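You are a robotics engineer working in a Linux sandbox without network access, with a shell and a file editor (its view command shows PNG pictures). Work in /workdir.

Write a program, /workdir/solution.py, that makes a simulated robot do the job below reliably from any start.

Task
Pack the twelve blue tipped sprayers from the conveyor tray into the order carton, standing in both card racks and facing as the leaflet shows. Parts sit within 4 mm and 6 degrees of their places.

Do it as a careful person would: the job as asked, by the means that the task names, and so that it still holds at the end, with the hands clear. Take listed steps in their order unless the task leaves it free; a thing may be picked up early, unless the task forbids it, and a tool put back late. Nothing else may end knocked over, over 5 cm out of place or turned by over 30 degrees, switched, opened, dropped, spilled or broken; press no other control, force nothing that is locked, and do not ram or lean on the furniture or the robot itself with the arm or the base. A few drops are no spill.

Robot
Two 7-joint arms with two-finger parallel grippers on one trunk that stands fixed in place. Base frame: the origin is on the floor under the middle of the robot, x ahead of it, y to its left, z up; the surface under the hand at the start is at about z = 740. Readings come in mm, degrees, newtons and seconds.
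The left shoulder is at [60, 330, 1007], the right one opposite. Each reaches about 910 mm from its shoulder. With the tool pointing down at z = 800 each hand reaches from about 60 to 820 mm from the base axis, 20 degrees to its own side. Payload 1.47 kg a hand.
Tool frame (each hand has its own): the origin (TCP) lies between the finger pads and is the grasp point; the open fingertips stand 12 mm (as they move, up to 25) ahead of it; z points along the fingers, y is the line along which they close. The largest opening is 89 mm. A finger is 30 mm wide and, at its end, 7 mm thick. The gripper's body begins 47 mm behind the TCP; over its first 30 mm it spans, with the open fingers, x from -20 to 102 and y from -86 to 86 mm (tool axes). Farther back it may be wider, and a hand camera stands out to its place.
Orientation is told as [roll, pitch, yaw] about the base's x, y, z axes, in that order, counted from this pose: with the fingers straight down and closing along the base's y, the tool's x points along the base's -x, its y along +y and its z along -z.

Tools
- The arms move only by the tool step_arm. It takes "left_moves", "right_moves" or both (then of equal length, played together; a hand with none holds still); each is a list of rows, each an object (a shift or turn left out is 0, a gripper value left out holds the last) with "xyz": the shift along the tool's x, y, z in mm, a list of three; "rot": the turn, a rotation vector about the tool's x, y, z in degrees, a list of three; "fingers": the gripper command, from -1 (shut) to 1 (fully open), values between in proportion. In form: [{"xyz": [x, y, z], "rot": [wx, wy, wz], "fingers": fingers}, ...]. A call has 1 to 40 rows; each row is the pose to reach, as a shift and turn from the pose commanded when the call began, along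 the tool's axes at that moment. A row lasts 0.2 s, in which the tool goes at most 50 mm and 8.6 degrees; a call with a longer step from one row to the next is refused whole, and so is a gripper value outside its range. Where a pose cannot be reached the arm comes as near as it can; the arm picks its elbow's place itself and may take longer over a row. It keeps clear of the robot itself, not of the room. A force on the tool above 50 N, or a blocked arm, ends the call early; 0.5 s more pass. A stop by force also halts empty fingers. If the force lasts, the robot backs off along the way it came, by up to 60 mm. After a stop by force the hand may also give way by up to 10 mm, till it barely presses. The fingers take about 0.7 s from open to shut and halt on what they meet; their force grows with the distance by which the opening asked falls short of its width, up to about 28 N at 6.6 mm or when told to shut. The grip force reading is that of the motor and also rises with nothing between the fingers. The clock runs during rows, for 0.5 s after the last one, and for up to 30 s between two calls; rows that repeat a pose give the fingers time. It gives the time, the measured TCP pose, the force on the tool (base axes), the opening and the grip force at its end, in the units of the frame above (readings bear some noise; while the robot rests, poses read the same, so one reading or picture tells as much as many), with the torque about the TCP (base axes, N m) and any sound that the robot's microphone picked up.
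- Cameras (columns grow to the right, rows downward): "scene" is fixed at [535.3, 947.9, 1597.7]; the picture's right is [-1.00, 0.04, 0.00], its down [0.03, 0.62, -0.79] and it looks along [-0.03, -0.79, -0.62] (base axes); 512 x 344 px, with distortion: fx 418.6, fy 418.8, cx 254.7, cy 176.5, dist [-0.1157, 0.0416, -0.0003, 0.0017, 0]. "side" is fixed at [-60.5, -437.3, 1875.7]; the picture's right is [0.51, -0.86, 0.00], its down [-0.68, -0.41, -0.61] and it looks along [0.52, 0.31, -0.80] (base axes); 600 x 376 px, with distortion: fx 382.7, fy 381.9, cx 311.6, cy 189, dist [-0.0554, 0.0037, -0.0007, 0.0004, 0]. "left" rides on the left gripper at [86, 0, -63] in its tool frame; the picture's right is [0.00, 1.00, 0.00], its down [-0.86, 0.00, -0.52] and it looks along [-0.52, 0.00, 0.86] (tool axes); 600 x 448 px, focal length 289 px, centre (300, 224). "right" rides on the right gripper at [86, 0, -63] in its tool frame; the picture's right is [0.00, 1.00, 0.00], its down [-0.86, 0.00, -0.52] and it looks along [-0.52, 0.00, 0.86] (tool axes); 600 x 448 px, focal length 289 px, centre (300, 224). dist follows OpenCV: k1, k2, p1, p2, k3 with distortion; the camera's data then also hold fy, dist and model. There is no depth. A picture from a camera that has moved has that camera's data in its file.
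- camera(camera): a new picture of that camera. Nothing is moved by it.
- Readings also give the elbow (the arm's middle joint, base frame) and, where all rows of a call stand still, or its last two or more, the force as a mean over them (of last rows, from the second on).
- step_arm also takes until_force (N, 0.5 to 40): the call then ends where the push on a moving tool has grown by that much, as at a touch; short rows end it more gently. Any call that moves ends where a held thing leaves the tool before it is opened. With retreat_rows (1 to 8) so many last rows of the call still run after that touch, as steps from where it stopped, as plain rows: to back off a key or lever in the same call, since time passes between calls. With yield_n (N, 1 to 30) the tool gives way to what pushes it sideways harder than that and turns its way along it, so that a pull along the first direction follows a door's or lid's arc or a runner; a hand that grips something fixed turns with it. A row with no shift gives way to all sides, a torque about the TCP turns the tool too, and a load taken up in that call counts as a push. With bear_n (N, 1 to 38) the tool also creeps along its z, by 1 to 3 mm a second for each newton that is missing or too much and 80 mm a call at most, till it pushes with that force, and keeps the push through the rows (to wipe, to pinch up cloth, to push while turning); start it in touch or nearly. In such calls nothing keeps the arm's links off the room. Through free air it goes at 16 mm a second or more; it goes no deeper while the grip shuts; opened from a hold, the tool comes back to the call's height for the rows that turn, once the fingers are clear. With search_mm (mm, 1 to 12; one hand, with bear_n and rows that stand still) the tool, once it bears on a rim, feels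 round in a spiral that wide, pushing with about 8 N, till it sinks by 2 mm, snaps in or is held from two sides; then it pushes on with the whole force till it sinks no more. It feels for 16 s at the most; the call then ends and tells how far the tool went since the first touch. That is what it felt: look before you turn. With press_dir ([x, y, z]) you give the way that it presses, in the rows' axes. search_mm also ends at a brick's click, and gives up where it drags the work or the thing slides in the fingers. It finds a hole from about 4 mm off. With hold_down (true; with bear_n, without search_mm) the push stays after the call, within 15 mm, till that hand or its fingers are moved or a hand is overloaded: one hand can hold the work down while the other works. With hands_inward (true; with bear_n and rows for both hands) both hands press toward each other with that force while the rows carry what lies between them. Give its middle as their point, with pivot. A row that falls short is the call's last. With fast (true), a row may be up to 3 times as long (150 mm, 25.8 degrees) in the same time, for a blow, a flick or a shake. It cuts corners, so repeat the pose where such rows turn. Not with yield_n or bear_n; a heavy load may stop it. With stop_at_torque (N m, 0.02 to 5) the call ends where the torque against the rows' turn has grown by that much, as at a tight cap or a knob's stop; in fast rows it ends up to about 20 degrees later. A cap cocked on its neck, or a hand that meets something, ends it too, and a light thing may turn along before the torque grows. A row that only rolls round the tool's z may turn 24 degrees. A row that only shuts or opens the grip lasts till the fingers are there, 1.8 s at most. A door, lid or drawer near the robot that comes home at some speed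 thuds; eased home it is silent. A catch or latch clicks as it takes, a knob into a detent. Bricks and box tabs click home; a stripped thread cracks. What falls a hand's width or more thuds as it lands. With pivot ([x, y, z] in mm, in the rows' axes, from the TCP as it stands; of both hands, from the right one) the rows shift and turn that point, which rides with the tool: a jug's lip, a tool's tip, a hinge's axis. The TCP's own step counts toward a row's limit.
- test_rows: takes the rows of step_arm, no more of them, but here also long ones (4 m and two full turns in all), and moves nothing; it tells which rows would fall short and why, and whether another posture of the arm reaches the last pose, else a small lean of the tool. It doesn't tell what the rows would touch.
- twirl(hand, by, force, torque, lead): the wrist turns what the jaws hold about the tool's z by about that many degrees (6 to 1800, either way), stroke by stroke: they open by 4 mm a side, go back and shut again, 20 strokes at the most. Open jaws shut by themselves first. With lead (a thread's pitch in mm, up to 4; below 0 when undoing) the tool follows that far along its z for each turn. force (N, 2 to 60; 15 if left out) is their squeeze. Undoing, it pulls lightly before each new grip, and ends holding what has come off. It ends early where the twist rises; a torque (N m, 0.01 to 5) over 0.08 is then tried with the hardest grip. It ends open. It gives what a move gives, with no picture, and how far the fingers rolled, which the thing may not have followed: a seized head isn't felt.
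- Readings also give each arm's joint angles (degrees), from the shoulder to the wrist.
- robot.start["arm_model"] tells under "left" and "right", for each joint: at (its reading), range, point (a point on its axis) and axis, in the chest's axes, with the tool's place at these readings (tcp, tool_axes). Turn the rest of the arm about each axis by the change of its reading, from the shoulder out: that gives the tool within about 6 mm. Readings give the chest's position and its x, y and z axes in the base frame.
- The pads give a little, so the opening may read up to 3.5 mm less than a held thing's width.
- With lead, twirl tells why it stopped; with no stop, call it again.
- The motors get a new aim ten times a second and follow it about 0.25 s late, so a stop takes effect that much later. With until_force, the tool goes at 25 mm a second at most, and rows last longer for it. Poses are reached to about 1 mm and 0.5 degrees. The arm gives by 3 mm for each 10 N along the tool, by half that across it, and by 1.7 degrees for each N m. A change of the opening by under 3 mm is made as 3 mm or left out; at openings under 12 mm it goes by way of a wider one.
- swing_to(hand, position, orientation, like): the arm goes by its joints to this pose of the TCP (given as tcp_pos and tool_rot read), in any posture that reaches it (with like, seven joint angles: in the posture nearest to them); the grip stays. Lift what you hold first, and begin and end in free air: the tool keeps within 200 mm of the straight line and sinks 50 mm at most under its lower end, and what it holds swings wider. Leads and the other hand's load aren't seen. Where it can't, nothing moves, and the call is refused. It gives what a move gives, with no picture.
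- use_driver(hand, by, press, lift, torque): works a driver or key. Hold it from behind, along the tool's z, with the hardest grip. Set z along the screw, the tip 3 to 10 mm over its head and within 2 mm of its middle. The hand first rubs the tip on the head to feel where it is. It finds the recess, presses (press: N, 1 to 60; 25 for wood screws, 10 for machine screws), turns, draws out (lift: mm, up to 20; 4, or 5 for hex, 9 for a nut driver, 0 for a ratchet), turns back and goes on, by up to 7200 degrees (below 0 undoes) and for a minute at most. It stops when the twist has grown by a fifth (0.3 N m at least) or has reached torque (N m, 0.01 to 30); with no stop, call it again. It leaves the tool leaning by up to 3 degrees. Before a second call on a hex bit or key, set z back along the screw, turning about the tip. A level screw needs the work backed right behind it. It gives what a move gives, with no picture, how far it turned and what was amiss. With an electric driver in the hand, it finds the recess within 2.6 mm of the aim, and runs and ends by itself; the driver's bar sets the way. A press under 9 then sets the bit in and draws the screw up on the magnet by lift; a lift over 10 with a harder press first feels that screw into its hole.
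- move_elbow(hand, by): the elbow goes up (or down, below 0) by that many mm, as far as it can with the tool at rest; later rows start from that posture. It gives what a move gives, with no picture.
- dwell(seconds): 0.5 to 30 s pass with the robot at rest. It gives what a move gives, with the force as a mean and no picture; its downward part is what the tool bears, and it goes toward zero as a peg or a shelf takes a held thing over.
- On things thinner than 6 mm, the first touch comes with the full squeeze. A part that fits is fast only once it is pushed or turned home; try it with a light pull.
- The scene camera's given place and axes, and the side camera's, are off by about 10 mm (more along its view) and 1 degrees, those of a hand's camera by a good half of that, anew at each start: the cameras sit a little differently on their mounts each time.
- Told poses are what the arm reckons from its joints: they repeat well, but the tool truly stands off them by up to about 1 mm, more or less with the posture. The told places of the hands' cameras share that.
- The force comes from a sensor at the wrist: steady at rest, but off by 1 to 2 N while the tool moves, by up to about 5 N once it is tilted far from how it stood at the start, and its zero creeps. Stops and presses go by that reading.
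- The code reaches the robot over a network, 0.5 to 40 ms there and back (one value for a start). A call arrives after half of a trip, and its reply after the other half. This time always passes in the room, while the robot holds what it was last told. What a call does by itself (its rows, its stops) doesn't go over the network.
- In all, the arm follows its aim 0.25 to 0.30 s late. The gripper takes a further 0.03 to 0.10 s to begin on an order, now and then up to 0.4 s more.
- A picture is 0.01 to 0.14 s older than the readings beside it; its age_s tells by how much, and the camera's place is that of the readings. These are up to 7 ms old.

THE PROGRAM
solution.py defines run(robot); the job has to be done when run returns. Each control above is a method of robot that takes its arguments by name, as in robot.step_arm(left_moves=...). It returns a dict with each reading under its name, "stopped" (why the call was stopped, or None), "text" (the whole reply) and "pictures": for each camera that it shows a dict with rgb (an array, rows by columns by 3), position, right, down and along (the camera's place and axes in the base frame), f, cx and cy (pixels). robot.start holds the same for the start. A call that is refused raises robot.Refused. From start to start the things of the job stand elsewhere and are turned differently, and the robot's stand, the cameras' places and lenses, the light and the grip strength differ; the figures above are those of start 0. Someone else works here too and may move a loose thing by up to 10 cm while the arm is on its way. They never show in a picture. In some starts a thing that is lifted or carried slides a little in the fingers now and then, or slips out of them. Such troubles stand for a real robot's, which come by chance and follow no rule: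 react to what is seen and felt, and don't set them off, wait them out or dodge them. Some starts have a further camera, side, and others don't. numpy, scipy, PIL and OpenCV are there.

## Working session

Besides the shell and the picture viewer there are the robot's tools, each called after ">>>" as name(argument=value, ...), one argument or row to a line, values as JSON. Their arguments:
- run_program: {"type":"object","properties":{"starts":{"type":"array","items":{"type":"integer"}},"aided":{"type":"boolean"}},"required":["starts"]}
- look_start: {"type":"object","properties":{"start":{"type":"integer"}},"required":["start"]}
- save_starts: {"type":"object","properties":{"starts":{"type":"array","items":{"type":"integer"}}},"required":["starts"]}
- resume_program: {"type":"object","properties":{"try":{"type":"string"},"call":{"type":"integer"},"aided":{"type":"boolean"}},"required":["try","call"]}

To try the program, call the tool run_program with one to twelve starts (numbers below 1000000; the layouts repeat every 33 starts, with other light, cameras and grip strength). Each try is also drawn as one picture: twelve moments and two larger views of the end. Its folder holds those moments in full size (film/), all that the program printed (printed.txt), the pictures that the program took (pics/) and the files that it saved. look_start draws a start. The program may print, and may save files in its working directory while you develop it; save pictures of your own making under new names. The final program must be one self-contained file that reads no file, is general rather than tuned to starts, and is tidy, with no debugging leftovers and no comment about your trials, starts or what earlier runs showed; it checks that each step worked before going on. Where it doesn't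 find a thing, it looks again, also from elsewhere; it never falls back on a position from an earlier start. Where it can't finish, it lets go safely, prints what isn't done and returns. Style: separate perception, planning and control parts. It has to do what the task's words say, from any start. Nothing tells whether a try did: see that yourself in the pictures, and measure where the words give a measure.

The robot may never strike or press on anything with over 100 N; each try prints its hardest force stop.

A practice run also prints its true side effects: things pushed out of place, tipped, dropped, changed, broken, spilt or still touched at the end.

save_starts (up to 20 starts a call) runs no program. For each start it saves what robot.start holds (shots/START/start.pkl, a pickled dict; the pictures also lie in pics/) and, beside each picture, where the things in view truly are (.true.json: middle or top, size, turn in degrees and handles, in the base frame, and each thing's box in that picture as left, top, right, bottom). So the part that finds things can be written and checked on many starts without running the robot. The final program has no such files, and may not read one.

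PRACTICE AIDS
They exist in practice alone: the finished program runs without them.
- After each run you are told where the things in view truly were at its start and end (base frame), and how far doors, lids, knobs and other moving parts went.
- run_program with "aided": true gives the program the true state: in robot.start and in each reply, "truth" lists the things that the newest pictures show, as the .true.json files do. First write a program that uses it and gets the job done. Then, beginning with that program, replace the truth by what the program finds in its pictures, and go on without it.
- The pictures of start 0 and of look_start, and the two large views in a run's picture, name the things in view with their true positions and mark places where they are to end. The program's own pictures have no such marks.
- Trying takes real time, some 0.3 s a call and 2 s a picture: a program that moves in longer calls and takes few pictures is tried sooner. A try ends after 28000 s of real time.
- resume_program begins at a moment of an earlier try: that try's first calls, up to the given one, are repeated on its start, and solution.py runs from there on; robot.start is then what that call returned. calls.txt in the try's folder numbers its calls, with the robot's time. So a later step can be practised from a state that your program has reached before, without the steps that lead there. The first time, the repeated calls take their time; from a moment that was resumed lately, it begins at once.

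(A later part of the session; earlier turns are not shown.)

>>> run_program(
  starts=[18,7,1,0,3,5,8,10,13,14],
  aided=true,
)

```text
start 18: the program ran to its end; ended at 520 s after 328 calls; force stops 0; side effects: none; picture: runs/033_start18/film.png
truly, at the start (base frame, mm): card rack middle [683.0, -383.0, 809.0], turned -111.0 degrees; blue tipped short sprayer middle [514.0, 239.0, 850.0], turned -94.0 degrees; blue tipped short sprayer middle [570.0, 239.0, 850.0], turned -87.0 degrees; blue tipped short sprayer middle [680.0, 239.0, 850.0], turned -91.0 degrees; blue tipped short sprayer middle [735.0, 239.0, 850.0], turned -93.0 degrees; blue tipped short sprayer middle [570.0, 152.0, 850.0], turned -88.0 degrees; blue tipped short sprayer middle [625.0, 152.0, 850.0], turned -90.0 degrees; card rack middle [673.0, -611.0, 809.0], turned -77.0 degrees; blue tipped short sprayer middle [680.0, 152.0, 850.0], turned -92.0 degrees; blue tipped short sprayer middle [734.0, 152.0, 850.0], turned -94.0 degrees; blue tipped short sprayer middle [515.0, 65.0, 850.0], turned -87.0 degrees; blue tipped short sprayer middle [570.0, 65.0, 850.0], turned -89.0 degrees; blue tipped short sprayer middle [625.0, 65.0, 850.0], turned -91.0 degrees; blue tipped short sprayer middle [736.0, 65.0, 850.0], turned -86.0 degrees; order carton near flap middle [462.0, -150.0, 837.0], turned to 172.0 degrees (shut -90.0, open 172.0); order carton right flap middle [635.0, -260.0, 842.0], turned to 172.0 degrees (shut -90.0, open 172.0)
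truly, at the end (base frame, mm): card rack middle [635.0, -99.0, 815.0], turned -90.0 degrees; blue tipped short sprayer middle [514.0, 239.0, 850.0], turned -94.0 degrees; blue tipped short sprayer middle [570.0, 239.0, 850.0], turned -87.0 degrees; blue tipped short sprayer middle [680.0, 239.0, 850.0], turned -91.0 degrees; blue tipped short sprayer middle [735.0, 239.0, 850.0], turned -93.0 degrees; blue tipped short sprayer middle [570.0, 152.0, 850.0], turned -88.0 degrees; blue tipped short sprayer middle [625.0, 152.0, 850.0], turned -90.0 degrees; card rack middle [635.0, -198.0, 815.0], turned -90.0 degrees; blue tipped short sprayer middle [680.0, 152.0, 850.0], turned -92.0 degrees; blue tipped short sprayer middle [734.0, 152.0, 850.0], turned -94.0 degrees; blue tipped short sprayer middle [515.0, 65.0, 850.0], turned -87.0 degrees; blue tipped short sprayer middle [570.0, 65.0, 850.0], turned -89.0 degrees; blue tipped short sprayer middle [625.0, 65.0, 850.0], turned -91.0 degrees; blue tipped short sprayer middle [736.0, 65.0, 850.0], turned -86.0 degrees; red tipped short sprayer middle [625.0, 239.0, 850.0], turned -89.0 degrees; green tipped short sprayer middle [516.0, 152.0, 850.0], turned -86.0 degrees
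truly, parts that move: order carton near flap turns from -90 (shut) to 172 (open) degrees: 172 at the start, 172 to 172.1 on the way, 172.1 at the end; order carton right flap turns from -90 (shut) to 172 (open) degrees: 172 at the start, 172 to 172.4 on the way, 172.4 at the end; order carton left flap turns from -90 (shut) to 172 (open) degrees: 172 at the start, 172 to 172.1 on the way, 172.1 at the end; order carton far flap turns from -90 (shut) to 172 (open) degrees: 172 at the start, 172 to 172 on the way, 172 at the end
Trouble: test
Trouble: test
Trouble: test
Trouble: test
OK

start 7: the program ran to its end; ended at 369 s after 236 calls; force stops 0; side effects: none; picture: runs/033_start7/film.png
truly, at the start (base frame, mm): card rack middle [611.0, -185.0, 809.0], turned -90.0 degrees; blue tipped short sprayer middle [414.0, 389.0, 850.0], turned -94.0 degrees; blue tipped short sprayer middle [470.0, 389.0, 850.0], turned -87.0 degrees; blue tipped short sprayer middle [580.0, 389.0, 850.0], turned -91.0 degrees; blue tipped short sprayer middle [634.0, 389.0, 850.0], turned -93.0 degrees; blue tipped short sprayer middle [470.0, 302.0, 850.0], turned -88.0 degrees; blue tipped short sprayer middle [525.0, 302.0, 850.0], turned -90.0 degrees; card rack middle [523.0, -405.0, 809.0], turned -83.0 degrees; blue tipped short sprayer middle [580.0, 302.0, 850.0], turned -92.0 degrees; blue tipped short sprayer middle [634.0, 302.0, 850.0], turned -94.0 degrees; blue tipped short sprayer middle [415.0, 215.0, 850.0], turned -87.0 degrees; blue tipped short sprayer middle [470.0, 215.0, 850.0], turned -89.0 degrees; blue tipped short sprayer middle [525.0, 215.0, 850.0], turned -91.0 degrees; blue tipped short sprayer middle [635.0, 215.0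, 850.0], turned -86.0 degrees; green tipped short sprayer middle [415.0, 302.0, 850.0], turned -86.0 degrees; order carton near flap middle [362.0, 0.0, 837.0], turned to 172.0 degrees (shut -90.0, open 172.0)
truly, at the end (base frame, mm): card rack middle [534.0, -49.0, 815.0], turned -90.0 degrees; blue tipped short sprayer middle [414.0, 389.0, 850.0], turned -94.0 degrees; blue tipped short sprayer middle [470.0, 389.0, 850.0], turned -87.0 degrees; blue tipped short sprayer middle [580.0, 389.0, 850.0], turned -91.0 degrees; blue tipped short sprayer middle [634.0, 389.0, 850.0], turned -93.0 degrees; blue tipped short sprayer middle [470.0, 302.0, 850.0], turned -88.0 degrees; blue tipped short sprayer middle [525.0, 302.0, 850.0], turned -90.0 degrees; card rack middle [535.0, 48.0, 815.0], turned -90.0 degrees; blue tipped short sprayer middle [580.0, 302.0, 850.0], turned -92.0 degrees; blue tipped short sprayer middle [634.0, 302.0, 850.0], turned -94.0 degrees; blue tipped short sprayer middle [415.0, 215.0, 850.0], turned -87.0 degrees; blue tipped short sprayer middle [470.0, 215.0, 850.0], turned -89.0 degrees; blue tipped short sprayer middle [525.0, 215.0, 850.0], turned -91.0 degrees; blue tipped short sprayer middle [635.0, 215.0, 850.0], turned -86.0 degrees; red tipped short sprayer middle [525.0, 389.0, 850.0], turned -89.0 degrees; green tipped short sprayer middle [415.0, 302.0, 850.0], turned -86.0 degrees
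truly, parts that move: order carton near flap turns from -90 (shut) to 172 (open) degrees: 172 at the start, 172 to 172 on the way, 172 at the end; order carton right flap turns from -90 (shut) to 172 (open) degrees: 172 at the start, 172 to 174 on the way, 174 at the end; order carton left flap turns from -90 (shut) to 172 (open) degrees: 172 at the start, 172 to 172 on the way, 172 at the end; order carton far flap turns from -90 (shut) to 172 (open) degrees: 172 at the start, 172 to 172 on the way, 172 at the end
Trouble: test
Trouble: test
Trouble: test
OK

start 1: the program ran to its end; ended at 451 s after 283 calls; force stops 0; side effects: none; picture: runs/033_start1/film.png
truly, at the start (base frame, mm): card rack middle [620.0, -228.0, 809.0], turned -86.0 degrees; blue tipped short sprayer middle [464.0, 389.0, 850.0], turned -94.0 degrees; blue tipped short sprayer middle [520.0, 389.0, 850.0], turned -87.0 degrees; blue tipped short sprayer middle [630.0, 389.0, 850.0], turned -91.0 degrees; blue tipped short sprayer middle [685.0, 389.0, 850.0], turned -93.0 degrees; blue tipped short sprayer middle [520.0, 302.0, 850.0], turned -88.0 degrees; blue tipped short sprayer middle [575.0, 302.0, 850.0], turned -90.0 degrees; card rack middle [561.0, -444.0, 809.0], turned -109.0 degrees; blue tipped short sprayer middle [630.0, 302.0, 850.0], turned -92.0 degrees; blue tipped short sprayer middle [684.0, 302.0, 850.0], turned -94.0 degrees; blue tipped short sprayer middle [465.0, 215.0, 850.0], turned -87.0 degrees; blue tipped short sprayer middle [520.0, 215.0, 850.0], turned -89.0 degrees; blue tipped short sprayer middle [575.0, 215.0, 850.0], turned -91.0 degrees; blue tipped short sprayer middle [686.0, 215.0, 850.0], turned -86.0 degrees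; order carton near flap middle [412.0, 0.0, 837.0], turned to 172.0 degrees (shut -90.0, open 172.0); order carton right flap middle [585.0, -110.0, 842.0], turned to 172.0 degrees (shut -90.0, open 172.0)
truly, at the end (base frame, mm): card rack middle [585.0, 49.0, 815.0], turned -90.0 degrees; blue tipped short sprayer middle [464.0, 389.0, 850.0], turned -94.0 degrees; blue tipped short sprayer middle [520.0, 389.0, 850.0], turned -87.0 degrees; blue tipped short sprayer middle [630.0, 389.0, 850.0], turned -91.0 degrees; blue tipped short sprayer middle [685.0, 389.0, 850.0], turned -93.0 degrees; blue tipped short sprayer middle [520.0, 302.0, 850.0], turned -88.0 degrees; blue tipped short sprayer middle [575.0, 302.0, 850.0], turned -90.0 degrees; card rack middle [585.0, -48.0, 815.0], turned -90.0 degrees; blue tipped short sprayer middle [630.0, 302.0, 850.0], turned -92.0 degrees; blue tipped short sprayer middle [684.0, 302.0, 850.0], turned -94.0 degrees; blue tipped short sprayer middle [465.0, 215.0, 850.0], turned -87.0 degrees; blue tipped short sprayer middle [520.0, 215.0, 850.0], turned -89.0 degrees; blue tipped short sprayer middle [575.0, 215.0, 850.0], turned -91.0 degrees; blue tipped short sprayer middle [686.0, 215.0, 850.0], turned -86.0 degrees; green tipped short sprayer middle [466.0, 302.0, 850.0], turned -86.0 degrees; red tipped short sprayer middle [575.0, 389.0, 850.0], turned -89.0 degrees
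truly, parts that move: order carton near flap turns from -90 (shut) to 172 (open) degrees: 172 at the start, 172 to 172 on the way, 172 at the end; order carton right flap turns from -90 (shut) to 172 (open) degrees: 172 at the start, 172 to 174 on the way, 174 at the end; order carton left flap turns from -90 (shut) to 172 (open) degrees: 172 at the start, 172 to 172.1 on the way, 172.1 at the end
Trouble: test
Trouble: test
Trouble: test
Trouble: test
OK

start 0: the program ran to its end; ended at 480 s after 322 calls; force stops 0; side effects: card rack was dropped, not set down; card rack was dropped, not set down; picture: runs/033_start0/film.png
truly, at the start (base frame, mm): card rack middle [626.0, -359.0, 809.0], turned -96.0 degrees; blue tipped short sprayer middle [512.0, 257.0, 850.0], turned -94.0 degrees; blue tipped short sprayer middle [568.0, 257.0, 850.0], turned -87.0 degrees; blue tipped short sprayer middle [677.0, 258.0, 850.0], turned -91.0 degrees; blue tipped short sprayer middle [732.0, 259.0, 850.0], turned -93.0 degrees; blue tipped short sprayer middle [568.0, 170.0, 850.0], turned -88.0 degrees; blue tipped short sprayer middle [623.0, 171.0, 850.0], turned -90.0 degrees; card rack middle [635.0, -612.0, 809.0], turned -134.0 degrees; blue tipped short sprayer middle [678.0, 171.0, 850.0], turned -92.0 degrees; blue tipped short sprayer middle [733.0, 172.0, 850.0], turned -94.0 degrees; blue tipped short sprayer middle [514.0, 83.0, 850.0], turned -87.0 degrees; blue tipped short sprayer middle [569.0, 83.0, 850.0], turned -89.0 degrees; blue tipped short sprayer middle [624.0, 84.0, 850.0], turned -91.0 degrees; blue tipped short sprayer middle [734.0, 85.0, 850.0], turned -86.0 degrees; order carton near flap middle [462.0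, -150.0, 837.0], turned to 172.0 degrees (shut -90.0, open 172.0); order carton right flap middle [635.0, -260.0, 842.0], turned to 172.0 degrees (shut -90.0, open 172.0)
truly, at the end (base frame, mm): card rack middle [635.0, -100.0, 815.0], turned -90.0 degrees; blue tipped short sprayer middle [512.0, 257.0, 850.0], turned -94.0 degrees; blue tipped short sprayer middle [568.0, 257.0, 850.0], turned -87.0 degrees; blue tipped short sprayer middle [677.0, 258.0, 850.0], turned -91.0 degrees; blue tipped short sprayer middle [732.0, 259.0, 850.0], turned -93.0 degrees; blue tipped short sprayer middle [568.0, 170.0, 850.0], turned -88.0 degrees; blue tipped short sprayer middle [623.0, 171.0, 850.0], turned -90.0 degrees; card rack middle [636.0, -197.0, 815.0], turned -90.0 degrees; blue tipped short sprayer middle [678.0, 171.0, 850.0], turned -92.0 degrees; blue tipped short sprayer middle [733.0, 172.0, 850.0], turned -94.0 degrees; blue tipped short sprayer middle [514.0, 83.0, 850.0], turned -87.0 degrees; blue tipped short sprayer middle [569.0, 83.0, 850.0], turned -89.0 degrees; blue tipped short sprayer middle [624.0, 84.0, 850.0], turned -91.0 degrees; blue tipped short sprayer middle [734.0, 85.0, 850.0], turned -86.0 degrees; red tipped short sprayer middle [623.0, 258.0, 850.0], turned -89.0 degrees; green tipped short sprayer middle [514.0, 170.0, 850.0], turned -86.0 degrees
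truly, parts that move: order carton near flap turns from -90 (shut) to 172 (open) degrees: 172 at the start, 172 to 172 on the way, 172 at the end; order carton right flap turns from -90 (shut) to 172 (open) degrees: 172 at the start, 172 to 174 on the way, 174 at the end; order carton left flap turns from -90 (shut) to 172 (open) degrees: 172 at the start, 172 to 172 on the way, 172 at the end
Trouble: test
Trouble: test
Trouble: test
Trouble: test
Trouble: something slipped out of the right hand
OK

start 3: the program ran to its end; ended at 585 s after 361 calls; force stops 0; side effects: card rack was dropped, not set down; card rack was dropped, not set down; picture: runs/033_start3/film.png
truly, at the start (base frame, mm): card rack middle [624.0, -288.0, 809.0], turned -98.0 degrees; blue tipped short sprayer middle [464.0, 289.0, 850.0], turned -94.0 degrees; blue tipped short sprayer middle [520.0, 289.0, 850.0], turned -87.0 degrees; blue tipped short sprayer middle [630.0, 289.0, 850.0], turned -91.0 degrees; blue tipped short sprayer middle [684.0, 289.0, 850.0], turned -93.0 degrees; blue tipped short sprayer middle [520.0, 202.0, 850.0], turned -88.0 degrees; blue tipped short sprayer middle [575.0, 202.0, 850.0], turned -90.0 degrees; card rack middle [582.0, -582.0, 809.0], turned 133.0 degrees; blue tipped short sprayer middle [630.0, 202.0, 850.0], turned -92.0 degrees; blue tipped short sprayer middle [684.0, 202.0, 850.0], turned -94.0 degrees; blue tipped short sprayer middle [465.0, 115.0, 850.0], turned -87.0 degrees; blue tipped short sprayer middle [520.0, 115.0, 850.0], turned -89.0 degrees; blue tipped short sprayer middle [575.0, 115.0, 850.0], turned -91.0 degrees; blue tipped short sprayer middle [686.0, 115.0, 850.0], turned -86.0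 degrees; order carton near flap middle [412.0, -100.0, 837.0], turned to 172.0 degrees (shut -90.0, open 172.0); order carton right flap middle [585.0, -210.0, 842.0], turned to 172.0 degrees (shut -90.0, open 172.0)
truly, at the end (base frame, mm): card rack middle [584.0, -49.0, 815.0], turned -90.0 degrees; blue tipped short sprayer middle [464.0, 289.0, 850.0], turned -94.0 degrees; blue tipped short sprayer middle [520.0, 289.0, 850.0], turned -87.0 degrees; blue tipped short sprayer middle [630.0, 289.0, 850.0], turned -91.0 degrees; blue tipped short sprayer middle [684.0, 289.0, 850.0], turned -93.0 degrees; blue tipped short sprayer middle [520.0, 202.0, 850.0], turned -88.0 degrees; blue tipped short sprayer middle [575.0, 202.0, 850.0], turned -90.0 degrees; card rack middle [584.0, -147.0, 815.0], turned 90.0 degrees; blue tipped short sprayer middle [630.0, 202.0, 850.0], turned -92.0 degrees; blue tipped short sprayer middle [684.0, 202.0, 850.0], turned -94.0 degrees; blue tipped short sprayer middle [465.0, 115.0, 850.0], turned -87.0 degrees; blue tipped short sprayer middle [520.0, 115.0, 850.0], turned -89.0 degrees; blue tipped short sprayer middle [575.0, 115.0, 850.0], turned -91.0 degrees; blue tipped short sprayer middle [686.0, 115.0, 850.0], turned -86.0 degrees; red tipped short sprayer middle [575.0, 289.0, 850.0], turned -89.0 degrees; green tipped short sprayer middle [465.0, 202.0, 850.0], turned -86.0 degrees
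truly, parts that move: order carton near flap turns from -90 (shut) to 172 (open) degrees: 172 at the start, 172 to 172.1 on the way, 172.1 at the end; order carton right flap turns from -90 (shut) to 172 (open) degrees: 172 at the start, 172 to 174 on the way, 174 at the end; order carton left flap turns from -90 (shut) to 172 (open) degrees: 172 at the start, 172 to 172.1 on the way, 172.1 at the end
Trouble: test
Trouble: a tumbled rack is caught
Trouble: test
Trouble: test
Trouble: test
OK

start 5: the program ran to its end; ended at 467 s after 333 calls; force stops 0; side effects: none; picture: runs/033_start5/film.png
truly, at the start (base frame, mm): card rack middle [609.0, -454.0, 809.0], turned -75.0 degrees; blue tipped short sprayer middle [464.0, 189.0, 850.0], turned -94.0 degrees; blue tipped short sprayer middle [520.0, 189.0, 850.0], turned -87.0 degrees; blue tipped short sprayer middle [630.0, 189.0, 850.0], turned -91.0 degrees; blue tipped short sprayer middle [685.0, 189.0, 850.0], turned -93.0 degrees; blue tipped short sprayer middle [520.0, 102.0, 850.0], turned -88.0 degrees; blue tipped short sprayer middle [575.0, 102.0, 850.0], turned -90.0 degrees; card rack middle [571.0, -648.0, 809.0], turned 99.0 degrees; blue tipped short sprayer middle [630.0, 102.0, 850.0], turned -92.0 degrees; blue tipped short sprayer middle [684.0, 102.0, 850.0], turned -94.0 degrees; blue tipped short sprayer middle [465.0, 15.0, 850.0], turned -87.0 degrees; blue tipped short sprayer middle [520.0, 15.0, 850.0], turned -89.0 degrees; blue tipped short sprayer middle [575.0, 15.0, 850.0], turned -91.0 degrees; blue tipped short sprayer middle [686.0, 15.0, 850.0], turned -86.0 degrees; green tipped short sprayer middle [466.0, 102.0, 850.0], turned -86.0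 degrees; order carton near flap middle [412.0, -200.0, 837.0], turned to 172.0 degrees (shut -90.0, open 172.0)
truly, at the end (base frame, mm): card rack middle [586.0, -198.0, 793.0], turned -92.0 degrees; blue tipped short sprayer middle [464.0, 189.0, 850.0], turned -94.0 degrees; blue tipped short sprayer middle [520.0, 189.0, 850.0], turned -87.0 degrees; blue tipped short sprayer middle [630.0, 189.0, 850.0], turned -91.0 degrees; blue tipped short sprayer middle [685.0, 189.0, 850.0], turned -93.0 degrees; blue tipped short sprayer middle [520.0, 102.0, 850.0], turned -88.0 degrees; blue tipped short sprayer middle [575.0, 102.0, 850.0], turned -90.0 degrees; card rack middle [571.0, -648.0, 809.0], turned 99.0 degrees; blue tipped short sprayer middle [630.0, 102.0, 850.0], turned -92.0 degrees; blue tipped short sprayer middle [684.0, 102.0, 850.0], turned -94.0 degrees; blue tipped short sprayer middle [465.0, 15.0, 850.0], turned -87.0 degrees; blue tipped short sprayer middle [520.0, 15.0, 850.0], turned -89.0 degrees; blue tipped short sprayer middle [575.0, 15.0, 850.0], turned -91.0 degrees; blue tipped short sprayer middle [686.0, 15.0, 850.0], turned -86.0 degrees; order carton right flap middle [585.0, -309.0, 842.0], turned to 172.0 degrees (shut -90.0, open 172.0); red tipped short sprayer middle [575.0, 189.0, 850.0], turned -89.0 degrees
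truly, parts that move: order carton near flap turns from -90 (shut) to 172 (open) degrees: 172 at the start, 172 to 172 on the way, 172 at the end; order carton right flap turns from -90 (shut) to 172 (open) degrees: 172 at the start, 172 to 172 on the way, 172 at the end; order carton left flap turns from -90 (shut) to 172 (open) degrees: 172 at the start, 172 to 172 on the way, 172 at the end
Trouble: test
Trouble: a tumbled rack cannot be got at
Trouble: a tumbled rack cannot be got at
Trouble: a tumbled rack cannot be got at
Trouble: a tumbled rack cannot be got at
Trouble: a tumbled rack cannot be got at
Trouble: a tumbled rack cannot be got at
Trouble: a tumbled rack cannot be got at
Trouble: a tumbled rack cannot be got at
Trouble: a tumbled rack cannot be got at
FAILED

start 8: the program ran to its end; ended at 282 s after 193 calls; force stops 0; side effects: none; picture: runs/033_start8/film.png
truly, at the start (base frame, mm): card rack middle [560.0, -394.0, 809.0], turned -87.0 degrees; blue tipped short sprayer middle [464.0, 239.0, 850.0], turned -94.0 degrees; blue tipped short sprayer middle [520.0, 239.0, 850.0], turned -87.0 degrees; blue tipped short sprayer middle [630.0, 239.0, 850.0], turned -91.0 degrees; blue tipped short sprayer middle [684.0, 239.0, 850.0], turned -93.0 degrees; blue tipped short sprayer middle [520.0, 152.0, 850.0], turned -88.0 degrees; blue tipped short sprayer middle [575.0, 152.0, 850.0], turned -90.0 degrees; card rack middle [542.0, -554.0, 809.0], turned 86.0 degrees; blue tipped short sprayer middle [630.0, 152.0, 850.0], turned -92.0 degrees; blue tipped short sprayer middle [684.0, 152.0, 850.0], turned -94.0 degrees; blue tipped short sprayer middle [465.0, 65.0, 850.0], turned -87.0 degrees; blue tipped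 short sprayer middle [520.0, 65.0, 850.0], turned -89.0 degrees; blue tipped short sprayer middle [575.0, 65.0, 850.0], turned -91.0 degrees; blue tipped short sprayer middle [686.0, 65.0, 850.0], turned -86.0 degrees; order carton near flap middle [412.0, -150.0, 837.0], turned to 172.0 degrees (shut -90.0, open 172.0); order carton right flap middle [585.0, -260.0, 842.0], turned to 172.0 degrees (shut -90.0, open 172.0)
truly, at the end (base frame, mm): card rack middle [584.0, -102.0, 815.0], turned -90.0 degrees; blue tipped short sprayer middle [464.0, 239.0, 850.0], turned -94.0 degrees; blue tipped short sprayer middle [520.0, 239.0, 850.0], turned -87.0 degrees; blue tipped short sprayer middle [630.0, 239.0, 850.0], turned -91.0 degrees; blue tipped short sprayer middle [684.0, 239.0, 850.0], turned -93.0 degrees; blue tipped short sprayer middle [520.0, 152.0, 850.0], turned -88.0 degrees; blue tipped short sprayer middle [575.0, 152.0, 850.0], turned -90.0 degrees; card rack middle [584.0, -197.0, 815.0], turned 90.0 degrees; blue tipped short sprayer middle [630.0, 152.0, 850.0], turned -92.0 degrees; blue tipped short sprayer middle [684.0, 152.0, 850.0], turned -94.0 degrees; blue tipped short sprayer middle [465.0, 65.0, 850.0], turned -87.0 degrees; blue tipped short sprayer middle [520.0, 65.0, 850.0], turned -89.0 degrees; blue tipped short sprayer middle [575.0, 65.0, 850.0], turned -91.0 degrees; blue tipped short sprayer middle [686.0, 65.0, 850.0], turned -86.0 degrees; red tipped short sprayer middle [575.0, 239.0, 850.0], turned -89.0 degrees; green tipped short sprayer middle [465.0, 152.0, 850.0], turned -86.0 degrees
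truly, parts that move: order carton near flap turns from -90 (shut) to 172 (open) degrees: 172 at the start, 172 to 172 on the way, 172 at the end; order carton right flap turns from -90 (shut) to 172 (open) degrees: 172 at the start, 172 to 174 on the way, 174 at the end; order carton left flap turns from -90 (shut) to 172 (open) degrees: 172 at the start, 172 to 172 on the way, 172 at the end
Trouble: test
Trouble: test
Trouble: test
OK

start 10: the program ran to its end; ended at 585 s after 372 calls; force stops 0; side effects: none; picture: runs/033_start10/film.png
truly, at the start (base frame, mm): card rack middle [683.0, -261.0, 809.0], turned 87.0 degrees; blue tipped short sprayer middle [564.0, 339.0, 850.0], turned -94.0 degrees; blue tipped short sprayer middle [620.0, 339.0, 850.0], turned -87.0 degrees; blue tipped short sprayer middle [730.0, 339.0, 850.0], turned -91.0 degrees; blue tipped short sprayer middle [785.0, 339.0, 850.0], turned -93.0 degrees; blue tipped short sprayer middle [620.0, 252.0, 850.0], turned -88.0 degrees; blue tipped short sprayer middle [675.0, 252.0, 850.0], turned -90.0 degrees; card rack middle [691.0, -424.0, 809.0], turned 94.0 degrees; blue tipped short sprayer middle [730.0, 252.0, 850.0], turned -92.0 degrees; blue tipped short sprayer middle [784.0, 252.0, 850.0], turned -94.0 degrees; blue tipped short sprayer middle [565.0, 165.0, 850.0], turned -87.0 degrees; blue tipped short sprayer middle [620.0, 165.0, 850.0], turned -89.0 degrees; blue tipped short sprayer middle [675.0, 165.0, 850.0], turned -91.0 degrees; blue tipped short sprayer middle [786.0, 165.0, 850.0], turned -86.0 degrees; order carton near flap middle [512.0, -50.0, 837.0], turned to 172.0 degrees (shut -90.0, open 172.0); green tipped short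 sprayer middle [566.0, 252.0, 850.0], turned -86.0 degrees
truly, at the end (base frame, mm): card rack middle [686.0, -276.0, 809.0], turned 90.0 degrees; blue tipped short sprayer middle [564.0, 339.0, 850.0], turned -94.0 degrees; blue tipped short sprayer middle [620.0, 339.0, 850.0], turned -87.0 degrees; blue tipped short sprayer middle [730.0, 339.0, 850.0], turned -91.0 degrees; blue tipped short sprayer middle [785.0, 339.0, 850.0], turned -93.0 degrees; blue tipped short sprayer middle [620.0, 252.0, 850.0], turned -88.0 degrees; blue tipped short sprayer middle [675.0, 252.0, 850.0], turned -90.0 degrees; card rack middle [691.0, -424.0, 809.0], turned 94.0 degrees; blue tipped short sprayer middle [730.0, 252.0, 850.0], turned -92.0 degrees; blue tipped short sprayer middle [784.0, 252.0, 850.0], turned -94.0 degrees; blue tipped short sprayer middle [565.0, 165.0, 850.0], turned -87.0 degrees; blue tipped short sprayer middle [620.0, 165.0, 850.0], turned -89.0 degrees; blue tipped short sprayer middle [675.0, 165.0, 850.0], turned -91.0 degrees; blue tipped short sprayer middle [786.0, 165.0, 850.0], turned -86.0 degrees; green tipped short sprayer middle [566.0, 252.0, 850.0], turned -86.0 degrees; red tipped short sprayer middle [675.0, 339.0, 850.0], turned -89.0 degrees
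truly, parts that move: order carton near flap turns from -90 (shut) to 172 (open) degrees: 172 at the start, 172 to 172.3 on the way, 172.3 at the end; order carton right flap turns from -90 (shut) to 172 (open) degrees: 172 at the start, 172 to 174 on the way, 174 at the end; order carton left flap turns from -90 (shut) to 172 (open) degrees: 172 at the start, 172 to 172.4 on the way, 172.4 at the end; order carton far flap turns from -90 (shut) to 172 (open) degrees: 172.3 at the start, 172.3 to 172.3 on the way, 172.3 at the end
Trouble: test
Trouble: test
Trouble: a tumbled rack is caught
Trouble: a tumbled rack is caught
Trouble: a tumbled rack is caught
Trouble: a tumbled rack is caught
Trouble: the carton does not stand as it did
Trouble: the carton does not stand as it did
Trouble: the carton does not stand as it did
Trouble: the carton does not stand as it did
FAILED

start 13: the program ran to its end; ended at 282 s after 195 calls; force stops 0; side effects: none; picture: runs/033_start13/film.png
truly, at the start (base frame, mm): card rack middle [609.0, -325.0, 809.0], turned 88.0 degrees; blue tipped short sprayer middle [464.0, 239.0, 850.0], turned -94.0 degrees; blue tipped short sprayer middle [520.0, 239.0, 850.0], turned -87.0 degrees; blue tipped short sprayer middle [630.0, 239.0, 850.0], turned -91.0 degrees; blue tipped short sprayer middle [684.0, 239.0, 850.0], turned -93.0 degrees; blue tipped short sprayer middle [520.0, 152.0, 850.0], turned -88.0 degrees; blue tipped short sprayer middle [575.0, 152.0, 850.0], turned -90.0 degrees; card rack middle [574.0, -506.0, 809.0], turned 74.0 degrees; blue tipped short sprayer middle [630.0, 152.0, 850.0], turned -92.0 degrees; blue tipped short sprayer middle [684.0, 152.0, 850.0], turned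 -94.0 degrees; blue tipped short sprayer middle [465.0, 65.0, 850.0], turned -87.0 degrees; blue tipped short sprayer middle [520.0, 65.0, 850.0], turned -89.0 degrees; blue tipped short sprayer middle [575.0, 65.0, 850.0], turned -91.0 degrees; blue tipped short sprayer middle [686.0, 65.0, 850.0], turned -86.0 degrees; order carton near flap middle [412.0, -150.0, 837.0], turned to 172.0 degrees (shut -90.0, open 172.0); green tipped short sprayer middle [465.0, 152.0, 850.0], turned -86.0 degrees
truly, at the end (base frame, mm): card rack middle [584.0, -198.0, 815.0], turned 90.0 degrees; blue tipped short sprayer middle [464.0, 239.0, 850.0], turned -94.0 degrees; blue tipped short sprayer middle [520.0, 239.0, 850.0], turned -87.0 degrees; blue tipped short sprayer middle [630.0, 239.0, 850.0], turned -91.0 degrees; blue tipped short sprayer middle [684.0, 239.0, 850.0], turned -93.0 degrees; blue tipped short sprayer middle [520.0, 152.0, 850.0], turned -88.0 degrees; blue tipped short sprayer middle [575.0, 152.0, 850.0], turned -90.0 degrees; card rack middle [586.0, -100.0, 815.0], turned 90.0 degrees; blue tipped short sprayer middle [630.0, 152.0, 850.0], turned -92.0 degrees; blue tipped short sprayer middle [684.0, 152.0, 850.0], turned -94.0 degrees; blue tipped short sprayer middle [465.0, 65.0, 850.0], turned -87.0 degrees; blue tipped short sprayer middle [520.0, 65.0, 850.0], turned -89.0 degrees; blue tipped short sprayer middle [575.0, 65.0, 850.0], turned -91.0 degrees; blue tipped short sprayer middle [686.0, 65.0, 850.0], turned -86.0 degrees; red tipped short sprayer middle [575.0, 239.0, 850.0], turned -89.0 degrees; green tipped short sprayer middle [465.0, 152.0, 850.0], turned -86.0 degrees
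truly, parts that move: order carton near flap turns from -90 (shut) to 172 (open) degrees: 172 at the start, 172 to 172 on the way, 172 at the end; order carton right flap turns from -90 (shut) to 172 (open) degrees: 172 at the start, 172 to 174 on the way, 174 at the end; order carton left flap turns from -90 (shut) to 172 (open) degrees: 172 at the start, 172 to 172 on the way, 172 at the end
Trouble: test
Trouble: test
Trouble: test
OK

start 14: the program ran to its end; ended at 631 s after 391 calls; force stops 0; side effects: card rack was dropped, not set down; card rack was dropped, not set down; picture: runs/033_start14/film.png
truly, at the start (base frame, mm): card rack middle [698.0, -289.0, 809.0], turned -91.0 degrees; blue tipped short sprayer middle [564.0, 339.0, 850.0], turned -94.0 degrees; blue tipped short sprayer middle [620.0, 339.0, 850.0], turned -87.0 degrees; blue tipped short sprayer middle [730.0, 339.0, 850.0], turned -91.0 degrees; blue tipped short sprayer middle [785.0, 339.0, 850.0], turned -93.0 degrees; blue tipped short sprayer middle [620.0, 252.0, 850.0], turned -88.0 degrees; blue tipped short sprayer middle [675.0, 252.0, 850.0], turned -90.0 degrees; card rack middle [716.0, -444.0, 809.0], turned -96.0 degrees; blue tipped short sprayer middle [730.0, 252.0, 850.0], turned -92.0 degrees; blue tipped short sprayer middle [784.0, 252.0, 850.0], turned -94.0 degrees; blue tipped short sprayer middle [565.0, 165.0, 850.0], turned -87.0 degrees; blue tipped short sprayer middle [620.0, 165.0, 850.0], turned -89.0 degrees; blue tipped short sprayer middle [675.0, 165.0, 850.0], turned -91.0 degrees; blue tipped short sprayer middle [786.0, 165.0, 850.0], turned -86.0 degrees; order carton near flap middle [512.0, -50.0, 837.0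], turned to 172.0 degrees (shut -90.0, open 172.0); order carton right flap middle [685.0, -160.0, 842.0], turned to 172.0 degrees (shut -90.0, open 172.0)
truly, at the end (base frame, mm): card rack middle [685.0, -3.0, 815.0], turned -90.0 degrees; blue tipped short sprayer middle [564.0, 339.0, 850.0], turned -94.0 degrees; blue tipped short sprayer middle [620.0, 339.0, 850.0], turned -87.0 degrees; blue tipped short sprayer middle [730.0, 339.0, 850.0], turned -91.0 degrees; blue tipped short sprayer middle [785.0, 339.0, 850.0], turned -93.0 degrees; blue tipped short sprayer middle [620.0, 252.0, 850.0], turned -88.0 degrees; blue tipped short sprayer middle [675.0, 252.0, 850.0], turned -90.0 degrees; card rack middle [684.0, -100.0, 815.0], turned -90.0 degrees; blue tipped short sprayer middle [730.0, 252.0, 850.0], turned -92.0 degrees; blue tipped short sprayer middle [784.0, 252.0, 850.0], turned -94.0 degrees; blue tipped short sprayer middle [565.0, 165.0, 850.0], turned -87.0 degrees; blue tipped short sprayer middle [620.0, 165.0, 850.0], turned -89.0 degrees; blue tipped short sprayer middle [675.0, 165.0, 850.0], turned -91.0 degrees; blue tipped short sprayer middle [786.0, 165.0, 850.0], turned -86.0 degrees; green tipped short sprayer middle [566.0, 252.0, 850.0], turned -86.0 degrees; red tipped short sprayer middle [675.0, 339.0, 850.0], turned -89.0 degrees
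truly, parts that move: order carton near flap turns from -90 (shut) to 172 (open) degrees: 172 at the start, 172 to 172.1 on the way, 172.1 at the end; order carton right flap turns from -90 (shut) to 172 (open) degrees: 172 at the start, 172 to 174 on the way, 174 at the end; order carton left flap turns from -90 (shut) to 172 (open) degrees: 172 at the start, 171.9 to 172.1 on the way, 172.1 at the end
Trouble: test
Trouble: test
Trouble: test
Trouble: something slipped out of the right hand
Trouble: test
OK
```

```bash
cd /workdir && grep -n -E "XD|find_any|plan_righting|TROUBLE" runs/033_start5/log.txt | cut -c1-260 | head -6; echo; grep -n -E "XD|find_any|plan_righting|TROUBLE|pull_along|fit_carton" runs/033_start10/log.txt | sed -E 's/ q \[[^]]*\]//' | cut -c1-220 | head -90
```

```text
43:XD drop 0 at y -44
44:TROUBLE Dropped test ['lower', 'pack_rack']
59:    > find_any_racks 0.9s [572.2 -648.8 815.0 | 1.0 -0.0 9.2] err [ 1.2 -0.7  1. ] yaw 0.2 tilt 1.0/0
72:    > find_any_racks 2.3s [572.3 -648.8 814.9 | 1.4 -0.1 9.2] err [ 1.2 -0.7  0.9] yaw 0.2 tilt 1.4/0
83:    > find_any_racks 3.8s [572.3 -648.6 815.0 | 1.2 -0.0 9.2] err [ 1.2 -0.5  1. ] yaw 0.2 tilt 1.2/0; [587.0 -194.8 793.4 | -98.2 0.2 -3.9] err [ 0.7 -1.8  1.1] yaw -1.9 tilt 98.2/90
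85:TROUBLE Trouble a tumbled rack cannot be got at ['stand_rack_up', 'sort_out_racks', 'pack_rack']

26:    > fit_carton 0.0s [685.7 -49.3 746.0 | 0.0 0.0 -0.1][('right flap', [685.0, -153.0, 890.0]), ('left flap', [685.0, 53.0, 890.0])]
43:XD drop 0 at y -177
44:TROUBLE Dropped test ['lower', 'pack_rack']
60:    > find_any_racks 1.9s [680.9 -250.8 813.9 | -0.3 0.0 -6.2] err [ 0.9  1.1 -0.1] yaw -0.2 tilt 0.3/0; [691.7 -423.2 813.8 | 0.3 -0.0 3.9] err [ 0.7  0.8 -0.2] yaw -0.1 tilt 0.3/0
64:    > fit_carton 0.0s [686.0 -48.9 746.0 | 0.0 0.0 -0.1][('right flap', [685.0, -153.0, 890.0])]
68:    > fit_carton 0.0s [686.1 -49.1 746.0 | 0.0 0.0 -0.1][('right flap', [685.0, -153.0, 890.0]), ('near flap', [519.0, -50.0, 885.0])]
72:    > fit_carton 0.0s [685.5 -48.7 746.0 | 0.0 0.0 -0.0][('near flap', [519.0, -50.0, 885.0]), ('right flap', [685.0, -153.0, 890.0])]
90:XD drop 0 at y -75
91:TROUBLE Dropped test ['lower', 'pack_rack']
108:    > find_any_racks 1.4s [692.0 -423.2 813.3 | 0.2 -0.0 3.9] err [ 1.   0.9 -0.7] yaw -0.1 tilt 0.2/0; [683.8 -117.4 864.7 | -55.4 0.2 -0.4] err [-0.3  0.5 -0.1] yaw -0.4 tilt 55.4/50
110:    > plan_righting 0.7s [-0.0 -27.0 39.0 | 0.0 -45.0 90.0] [684.1 -100.6 909.1 | 0.2 10.4 89.6] [685.5 -271.7 869.0 | 0.0 -29.0 90.0]
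116:88 t129 r touch<feel<pull_along 4 [683.7, -94.7, 913.0] [-0.2, -10.3, -90.1] F [0.4, -0.6, 0.2] op 4.0
117:89 t131 r touch<feel<pull_along 4 [684.0, -88.4, 917.6] [-0.2, -10.5, -90.2] F [0.3, -0.6, 0.4] op 4.0
118:90 t132 r touch<feel<pull_along 5 [684.1, -80.4, 923.7] [-0.2, -10.7, -90.2] F [0.1, -2.3, 0.3] op 4.0
119:91 t133 r touch<feel<pull_along 3 [684.0, -80.4, 923.6] [-0.2, -10.7, -90.2] F [1.2, -0.5, 2.2] op 4.0
120:92 t135 r touch<feel<pull_along 3 [684.2, -81.9, 923.0] [-0.2, -10.4, -90.2] F [0.2, -1.6, 0.1] op 4.0
121:93 t136 r touch<feel<pull_along 3 [684.2, -81.7, 923.3] [-0.1, -10.3, -90.2] F [0.6, -0.1, 0.4] op 4.0
122:94 t137 r touch<feel<pull_along 5 [682.2, -73.1, 931.3] [0.0, -10.2, -90.1] F [3.0, -0.6, -0.3] op 4.0
124:95 t138 r touch<feel<pull_along 3 [682.8, -72.9, 931.2] [-0.3, -10.2, -90.4] F [1.5, 0.2, 0.0] op 4.0
125:96 t140 r touch<feel<pull_along 5 [680.2, -74.6, 941.2] [0.2, -10.0, -90.7] F [3.4, 0.4, -1.8] op 4.0
127:97 t141 r touch<feel<pull_along 3 [681.1, -73.6, 941.6] [0.2, -10.3, -90.2] F [3.0, 0.6, -1.5] op 4.0
128:98 t142 r touch<feel<pull_along 3 [680.2, -74.5, 942.5] [-0.1, -10.3, -90.2] F [4.7, 0.9, -0.2] op 4.0
130:99 t144 r touch<feel<pull_along 3 [682.1, -74.9, 941.2] [-0.4, -10.4, -90.3] F [3.7, 0.8, -0.6] op 4.0
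131:100 t147 r touch<pull_along<<genexpr> 14 [682.6, -100.4, 908.7] [-0.5, -10.3, -90.1] F [1.8, 1.9, 0.4] op 4.0
133:101 t148 r touch<feel<pull_along 4 [682.5, -101.3, 915.9] [-0.5, -10.1, -90.2] F [1.4, 1.3, -1.4] op 4.0
134:102 t149 r touch<feel<pull_along 3 [683.5, -100.7, 915.9] [-0.6, -10.6, -90.1] F [0.8, 0.1, -0.4] op 4.0
135:103 t151 r touch<feel<pull_along 4 [683.7, -100.6, 924.4] [-0.7, -10.6, -90.1] F [0.4, 0.1, -0.5] op 4.0
136:104 t152 r touch<feel<pull_along 5 [683.7, -99.9, 934.6] [-0.5, -10.5, -90.2] F [0.5, -0.1, -0.5] op 4.0
137:105 t154 r touch<feel<pull_along 5 [683.6, -99.7, 948.6] [-0.5, -10.5, -90.2] F [0.4, -0.2, -0.6] op 4.0
138:106 t155 r touch<feel<pull_along 5 [684.0, -99.7, 959.1] [-0.4, -10.5, -90.2] F [0.4, 0.3, -0.4] op 4.0
139:107 t157 r touch<feel<pull_along 6 [681.6, -101.3, 974.4] [0.0, -10.2, -90.2] F [2.0, 0.3, -1.1] op 4.0
140:108 t158 r touch<feel<pull_along 3 [681.6, -101.2, 974.4] [0.0, -10.2, -90.2] F [2.5, 0.4, -0.6] op 4.0
141:109 t160 r touch<feel<pull_along 3 [680.1, -101.5, 974.3] [0.2, -10.1, -90.1] F [4.1, 1.3, 0.6] op 4.0
142:110 t161 r touch<feel<pull_along 3 [682.1, -101.2, 973.2] [-0.4, -10.2, -90.3] F [3.4, 0.6, -0.6] op 4.0
143:111 t165 r touch<pull_along<<genexpr> 18 [682.7, -101.2, 908.8] [-0.6, -10.4, -90.2] F [2.9, 0.8, 1.5] op 4.0
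147:TROUBLE Trouble a tumbled rack is caught ['stand_rack_up', 'sort_out_racks', 'pack_rack']
163:    > find_any_racks 1.3s [691.5 -423.1 813.7 | 0.4 -0.0 3.9] err [ 0.5  0.9 -0.3] yaw -0.1 tilt 0.4/0; [682.3 -117.7 864.7 | -54.9 0.3 -0.5] err [ 0.2  0.2 -0.2] yaw -0.5 tilt 54.9/50
165:    > plan_righting 0.6s [-0.0 -27.0 39.0 | 0.0 -45.0 90.0] [682.7 -101.3 909.2 | 0.3 9.9 89.5] [685.5 -271.7 869.0 | 0.0 -29.0 90.0]
171:133 t201 r touch<feel<pull_along 4 [683.1, -95.9, 913.1] [-0.1, -10.1, -90.3] F [0.5, -1.8, 0.3] op 4.0
172:134 t202 r touch<feel<pull_along 3 [683.1, -96.6, 913.5] [-0.3, -9.8, -90.6] F [0.8, 0.0, -0.4] op 4.0
173:135 t204 r touch<feel<pull_along 4 [682.9, -90.0, 918.0] [-0.3, -10.0, -90.5] F [0.7, -1.2, 0.2] op 4.0
174:136 t205 r touch<feel<pull_along 3 [683.1, -90.7, 918.1] [-0.4, -9.9, -90.5] F [0.3, -0.4, -0.3] op 4.0
175:137 t206 r touch<feel<pull_along 4 [683.1, -83.7, 923.4] [-0.3, -10.1, -90.5] F [0.7, -1.7, 0.1] op 4.0
176:138 t207 r touch<feel<pull_along 3 [683.1, -83.7, 923.6] [-0.3, -10.0, -90.5] F [0.4, -0.8, 0.3] op 4.0
177:139 t209 r touch<feel<pull_along 5 [683.5, -72.9, 932.0] [-0.4, -10.1, -90.5] F [0.3, -0.5, 0.7] op 4.0
178:140 t210 r touch<feel<pull_along 3 [683.5, -73.1, 931.9] [-0.4, -10.1, -90.5] F [0.4, -0.5, 0.7] op 4.0
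179:141 t211 r touch<feel<pull_along 3 [684.9, -74.3, 931.6] [-0.6, -9.9, -90.6] F [1.4, -1.9, 1.6] op 4.0
180:142 t212 r touch<feel<pull_along 3 [684.7, -74.4, 931.8] [-0.7, -9.8, -90.6] F [0.3, -1.3, 0.9] op 4.0
181:143 t215 r touch<pull_along<<genexpr> 11 [682.4, -101.1, 909.3] [-0.1, -9.7, -90.3] F [1.4, 1.6, 2.9] op 4.0
182:144 t217 r touch<feel<pull_along 4 [682.5, -102.1, 916.1] [-0.3, -9.5, -90.4] F [0.5, 0.1, -0.3] op 4.0
183:145 t218 r touch<feel<pull_along 4 [682.8, -102.1, 924.1] [-0.3, -9.6, -90.4] F [0.5, 0.1, -0.5] op 4.0
184:146 t220 r touch<feel<pull_along 5 [682.7, -101.6, 934.9] [-0.2, -9.6, -90.4] F [0.7, 0.0, -0.5] op 4.0
185:147 t221 r touch<feel<pull_along 5 [682.9, -101.2, 948.8] [-0.4, -9.8, -90.4] F [1.8, 0.0, -0.3] op 4.0
186:148 t222 r touch<feel<pull_along 3 [683.4, -101.7, 948.5] [-0.6, -9.8, -90.3] F [1.0, 0.3, -0.4] op 4.0
187:149 t224 r touch<feel<pull_along 5 [683.5, -101.4, 958.8] [-0.2, -9.9, -90.4] F [0.3, -0.2, -0.5] op 4.0
188:150 t226 r touch<feel<pull_along 6 [680.9, -102.6, 974.6] [0.4, -9.5, -90.4] F [2.5, 1.6, -0.8] op 4.0
189:151 t227 r touch<feel<pull_along 3 [681.8, -102.1, 974.3] [0.0, -9.7, -90.3] F [1.4, 1.0, -0.7] op 4.0
190:152 t228 r touch<feel<pull_along 3 [682.1, -101.6, 974.3] [-0.2, -9.9, -90.3] F [2.8, 0.3, -0.8] op 4.0
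191:153 t229 r touch<feel<pull_along 3 [680.4, -101.8, 974.9] [0.1, -9.8, -90.3] F [4.0, 1.0, 0.3] op 4.0
192:154 t233 r touch<pull_along<<genexpr> 19 [682.6, -101.9, 910.4] [-0.4, -9.8, -90.3] F [5.6, 0.9, 1.3] op 4.0
197:TROUBLE Trouble a tumbled rack is caught ['stand_rack_up', 'sort_out_racks', 'pack_rack']
212:    > find_any_racks 1.4s [691.5 -423.2 813.6 | 0.1 -0.0 3.9] err [ 0.5  0.8 -0.4] yaw -0.1 tilt 0.1/0; [682.4 -117.3 864.7 | -55.0 0.4 -0.7] err [ 0.3  0.6 -0.2] yaw -0.7 tilt 55.0/50
214:    > plan_righting 0.6s [-0.0 -27.0 39.0 | 0.0 -45.0 90.0] [682.9 -100.8 909.2 | 0.4 10.0 89.4] [685.5 -271.7 869.0 | 0.0 -29.0 90.0]
220:176 t272 r touch<feel<pull_along 4 [684.0, -96.4, 913.7] [-0.4, -10.3, -90.7] F [0.9, -1.4, 1.1] op 4.0
221:177 t273 r touch<feel<pull_along 3 [684.0, -96.4, 913.7] [-0.3, -10.3, -90.7] F [0.9, -1.8, 1.2] op 4.0
222:178 t274 r touch<feel<pull_along 3 [683.9, -96.9, 913.6] [-0.4, -10.0, -90.8] F [1.3, 0.4, 0.0] op 4.0
223:179 t276 r touch<feel<pull_along 4 [683.8, -91.0, 918.0] [-0.3, -10.2, -90.7] F [1.4, -0.9, 0.5] op 4.0
224:180 t277 r touch<feel<pull_along 3 [683.9, -91.0, 918.0] [-0.4, -10.2, -90.7] F [0.6, -0.6, 0.0] op 4.0
225:181 t278 r touch<feel<pull_along 4 [684.3, -83.5, 924.0] [-0.3, -10.3, -90.6] F [0.8, -1.5, 0.1] op 4.0
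226:182 t279 r touch<feel<pull_along 3 [684.3, -83.5, 924.0] [-0.4, -10.3, -90.6] F [0.8, -1.2, 0.4] op 4.0
227:183 t280 r touch<feel<pull_along 3 [684.6, -85.3, 923.2] [-0.3, -9.8, -90.6] F [0.6, -0.4, -0.2] op 4.0
228:184 t282 r touch<feel<pull_along 5 [682.7, -75.7, 931.8] [-0.3, -9.8, -90.6] F [3.7, -1.5, -0.8] op 4.0
230:185 t283 r touch<feel<pull_along 3 [683.0, -75.7, 931.8] [-0.5, -9.8, -90.7] F [1.5, -0.8, -0.4] op 4.0
231:186 t285 r touch<feel<pull_along 5 [680.8, -77.1, 941.7] [0.2, -10.0, -91.0] F [3.3, -0.2, -1.7] op 4.0
232:187 t286 r touch<feel<pull_along 3 [681.8, -77.9, 941.6] [0.1, -10.0, -91.0] F [2.5, 0.1, -1.6] op 4.0
233:188 t287 r touch<feel<pull_along 3 [680.8, -78.3, 942.7] [-0.1, -10.0, -91.1] F [4.5, 0.9, -1.3] op 4.4
235:189 t288 r touch<feel<pull_along 3 [681.7, -78.1, 941.5] [-0.3, -9.9, -90.7] F [3.3, 0.4, -1.3] op 4.0
236:190 t292 r touch<pull_along<<genexpr> 14 [682.4, -101.3, 909.9] [-0.4, -9.9, -90.4] F [4.9, 1.3, 0.7] op 4.0
237:191 t293 r touch<feel<pull_along 4 [682.2, -102.2, 915.2] [-0.5, -9.9, -90.4] F [3.4, 0.5, -2.1] op 4.0
239:192 t294 r touch<feel<pull_along 3 [683.6, -101.5, 916.9] [-0.8, -10.0, -90.4] F [1.0, -0.4, -1.0] op 4.0
240:193 t295 r touch<feel<pull_along 4 [684.0, -101.1, 925.7] [-0.9, -10.3, -90.7] F [0.9, 0.5, -1.1] op 4.0
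241:194 t297 r touch<feel<pull_along 4 [684.7, -100.8, 935.9] [-0.9, -10.3, -90.7] F [0.3, 0.4, -0.6] op 4.0
242:195 t298 r touch<feel<pull_along 5 [684.7, -101.7, 949.2] [-0.4, -10.2, -90.6] F [0.5, -0.1, -0.7] op 4.0
243:196 t300 r touch<feel<pull_along 5 [684.4, -101.5, 959.0] [-0.4, -10.2, -90.6] F [0.3, -0.1, -0.9] op 4.0
244:197 t302 r touch<feel<pull_along 6 [681.9, -102.7, 974.6] [-0.1, -9.8, -90.5] F [2.4, 0.1, -1.2] op 4.0
245:198 t303 r touch<feel<pull_along 3 [682.0, -102.3, 974.4] [-0.2, -10.0, -90.5] F [2.2, -0.7, -0.7] op 4.0
246:199 t304 r touch<feel<pull_along 3 [680.3, -103.3, 975.9] [0.2, -9.6, -90.5] F [4.2, 1.2, -0.4] op 4.0
248:200 t305 r touch<feel<pull_along 3 [682.4, -102.6, 974.1] [-0.5, -10.0, -90.6] F [2.8, 1.4, -0.7] op 4.0
249:201 t309 r touch<pull_along<<genexpr> 18 [682.7, -102.4, 910.1] [-0.5, -10.2, -90.5] F [3.9, 0.7, 0.8] op 4.0
252:TROUBLE Trouble a tumbled rack is caught ['stand_rack_up', 'sort_out_racks', 'pack_rack']
```

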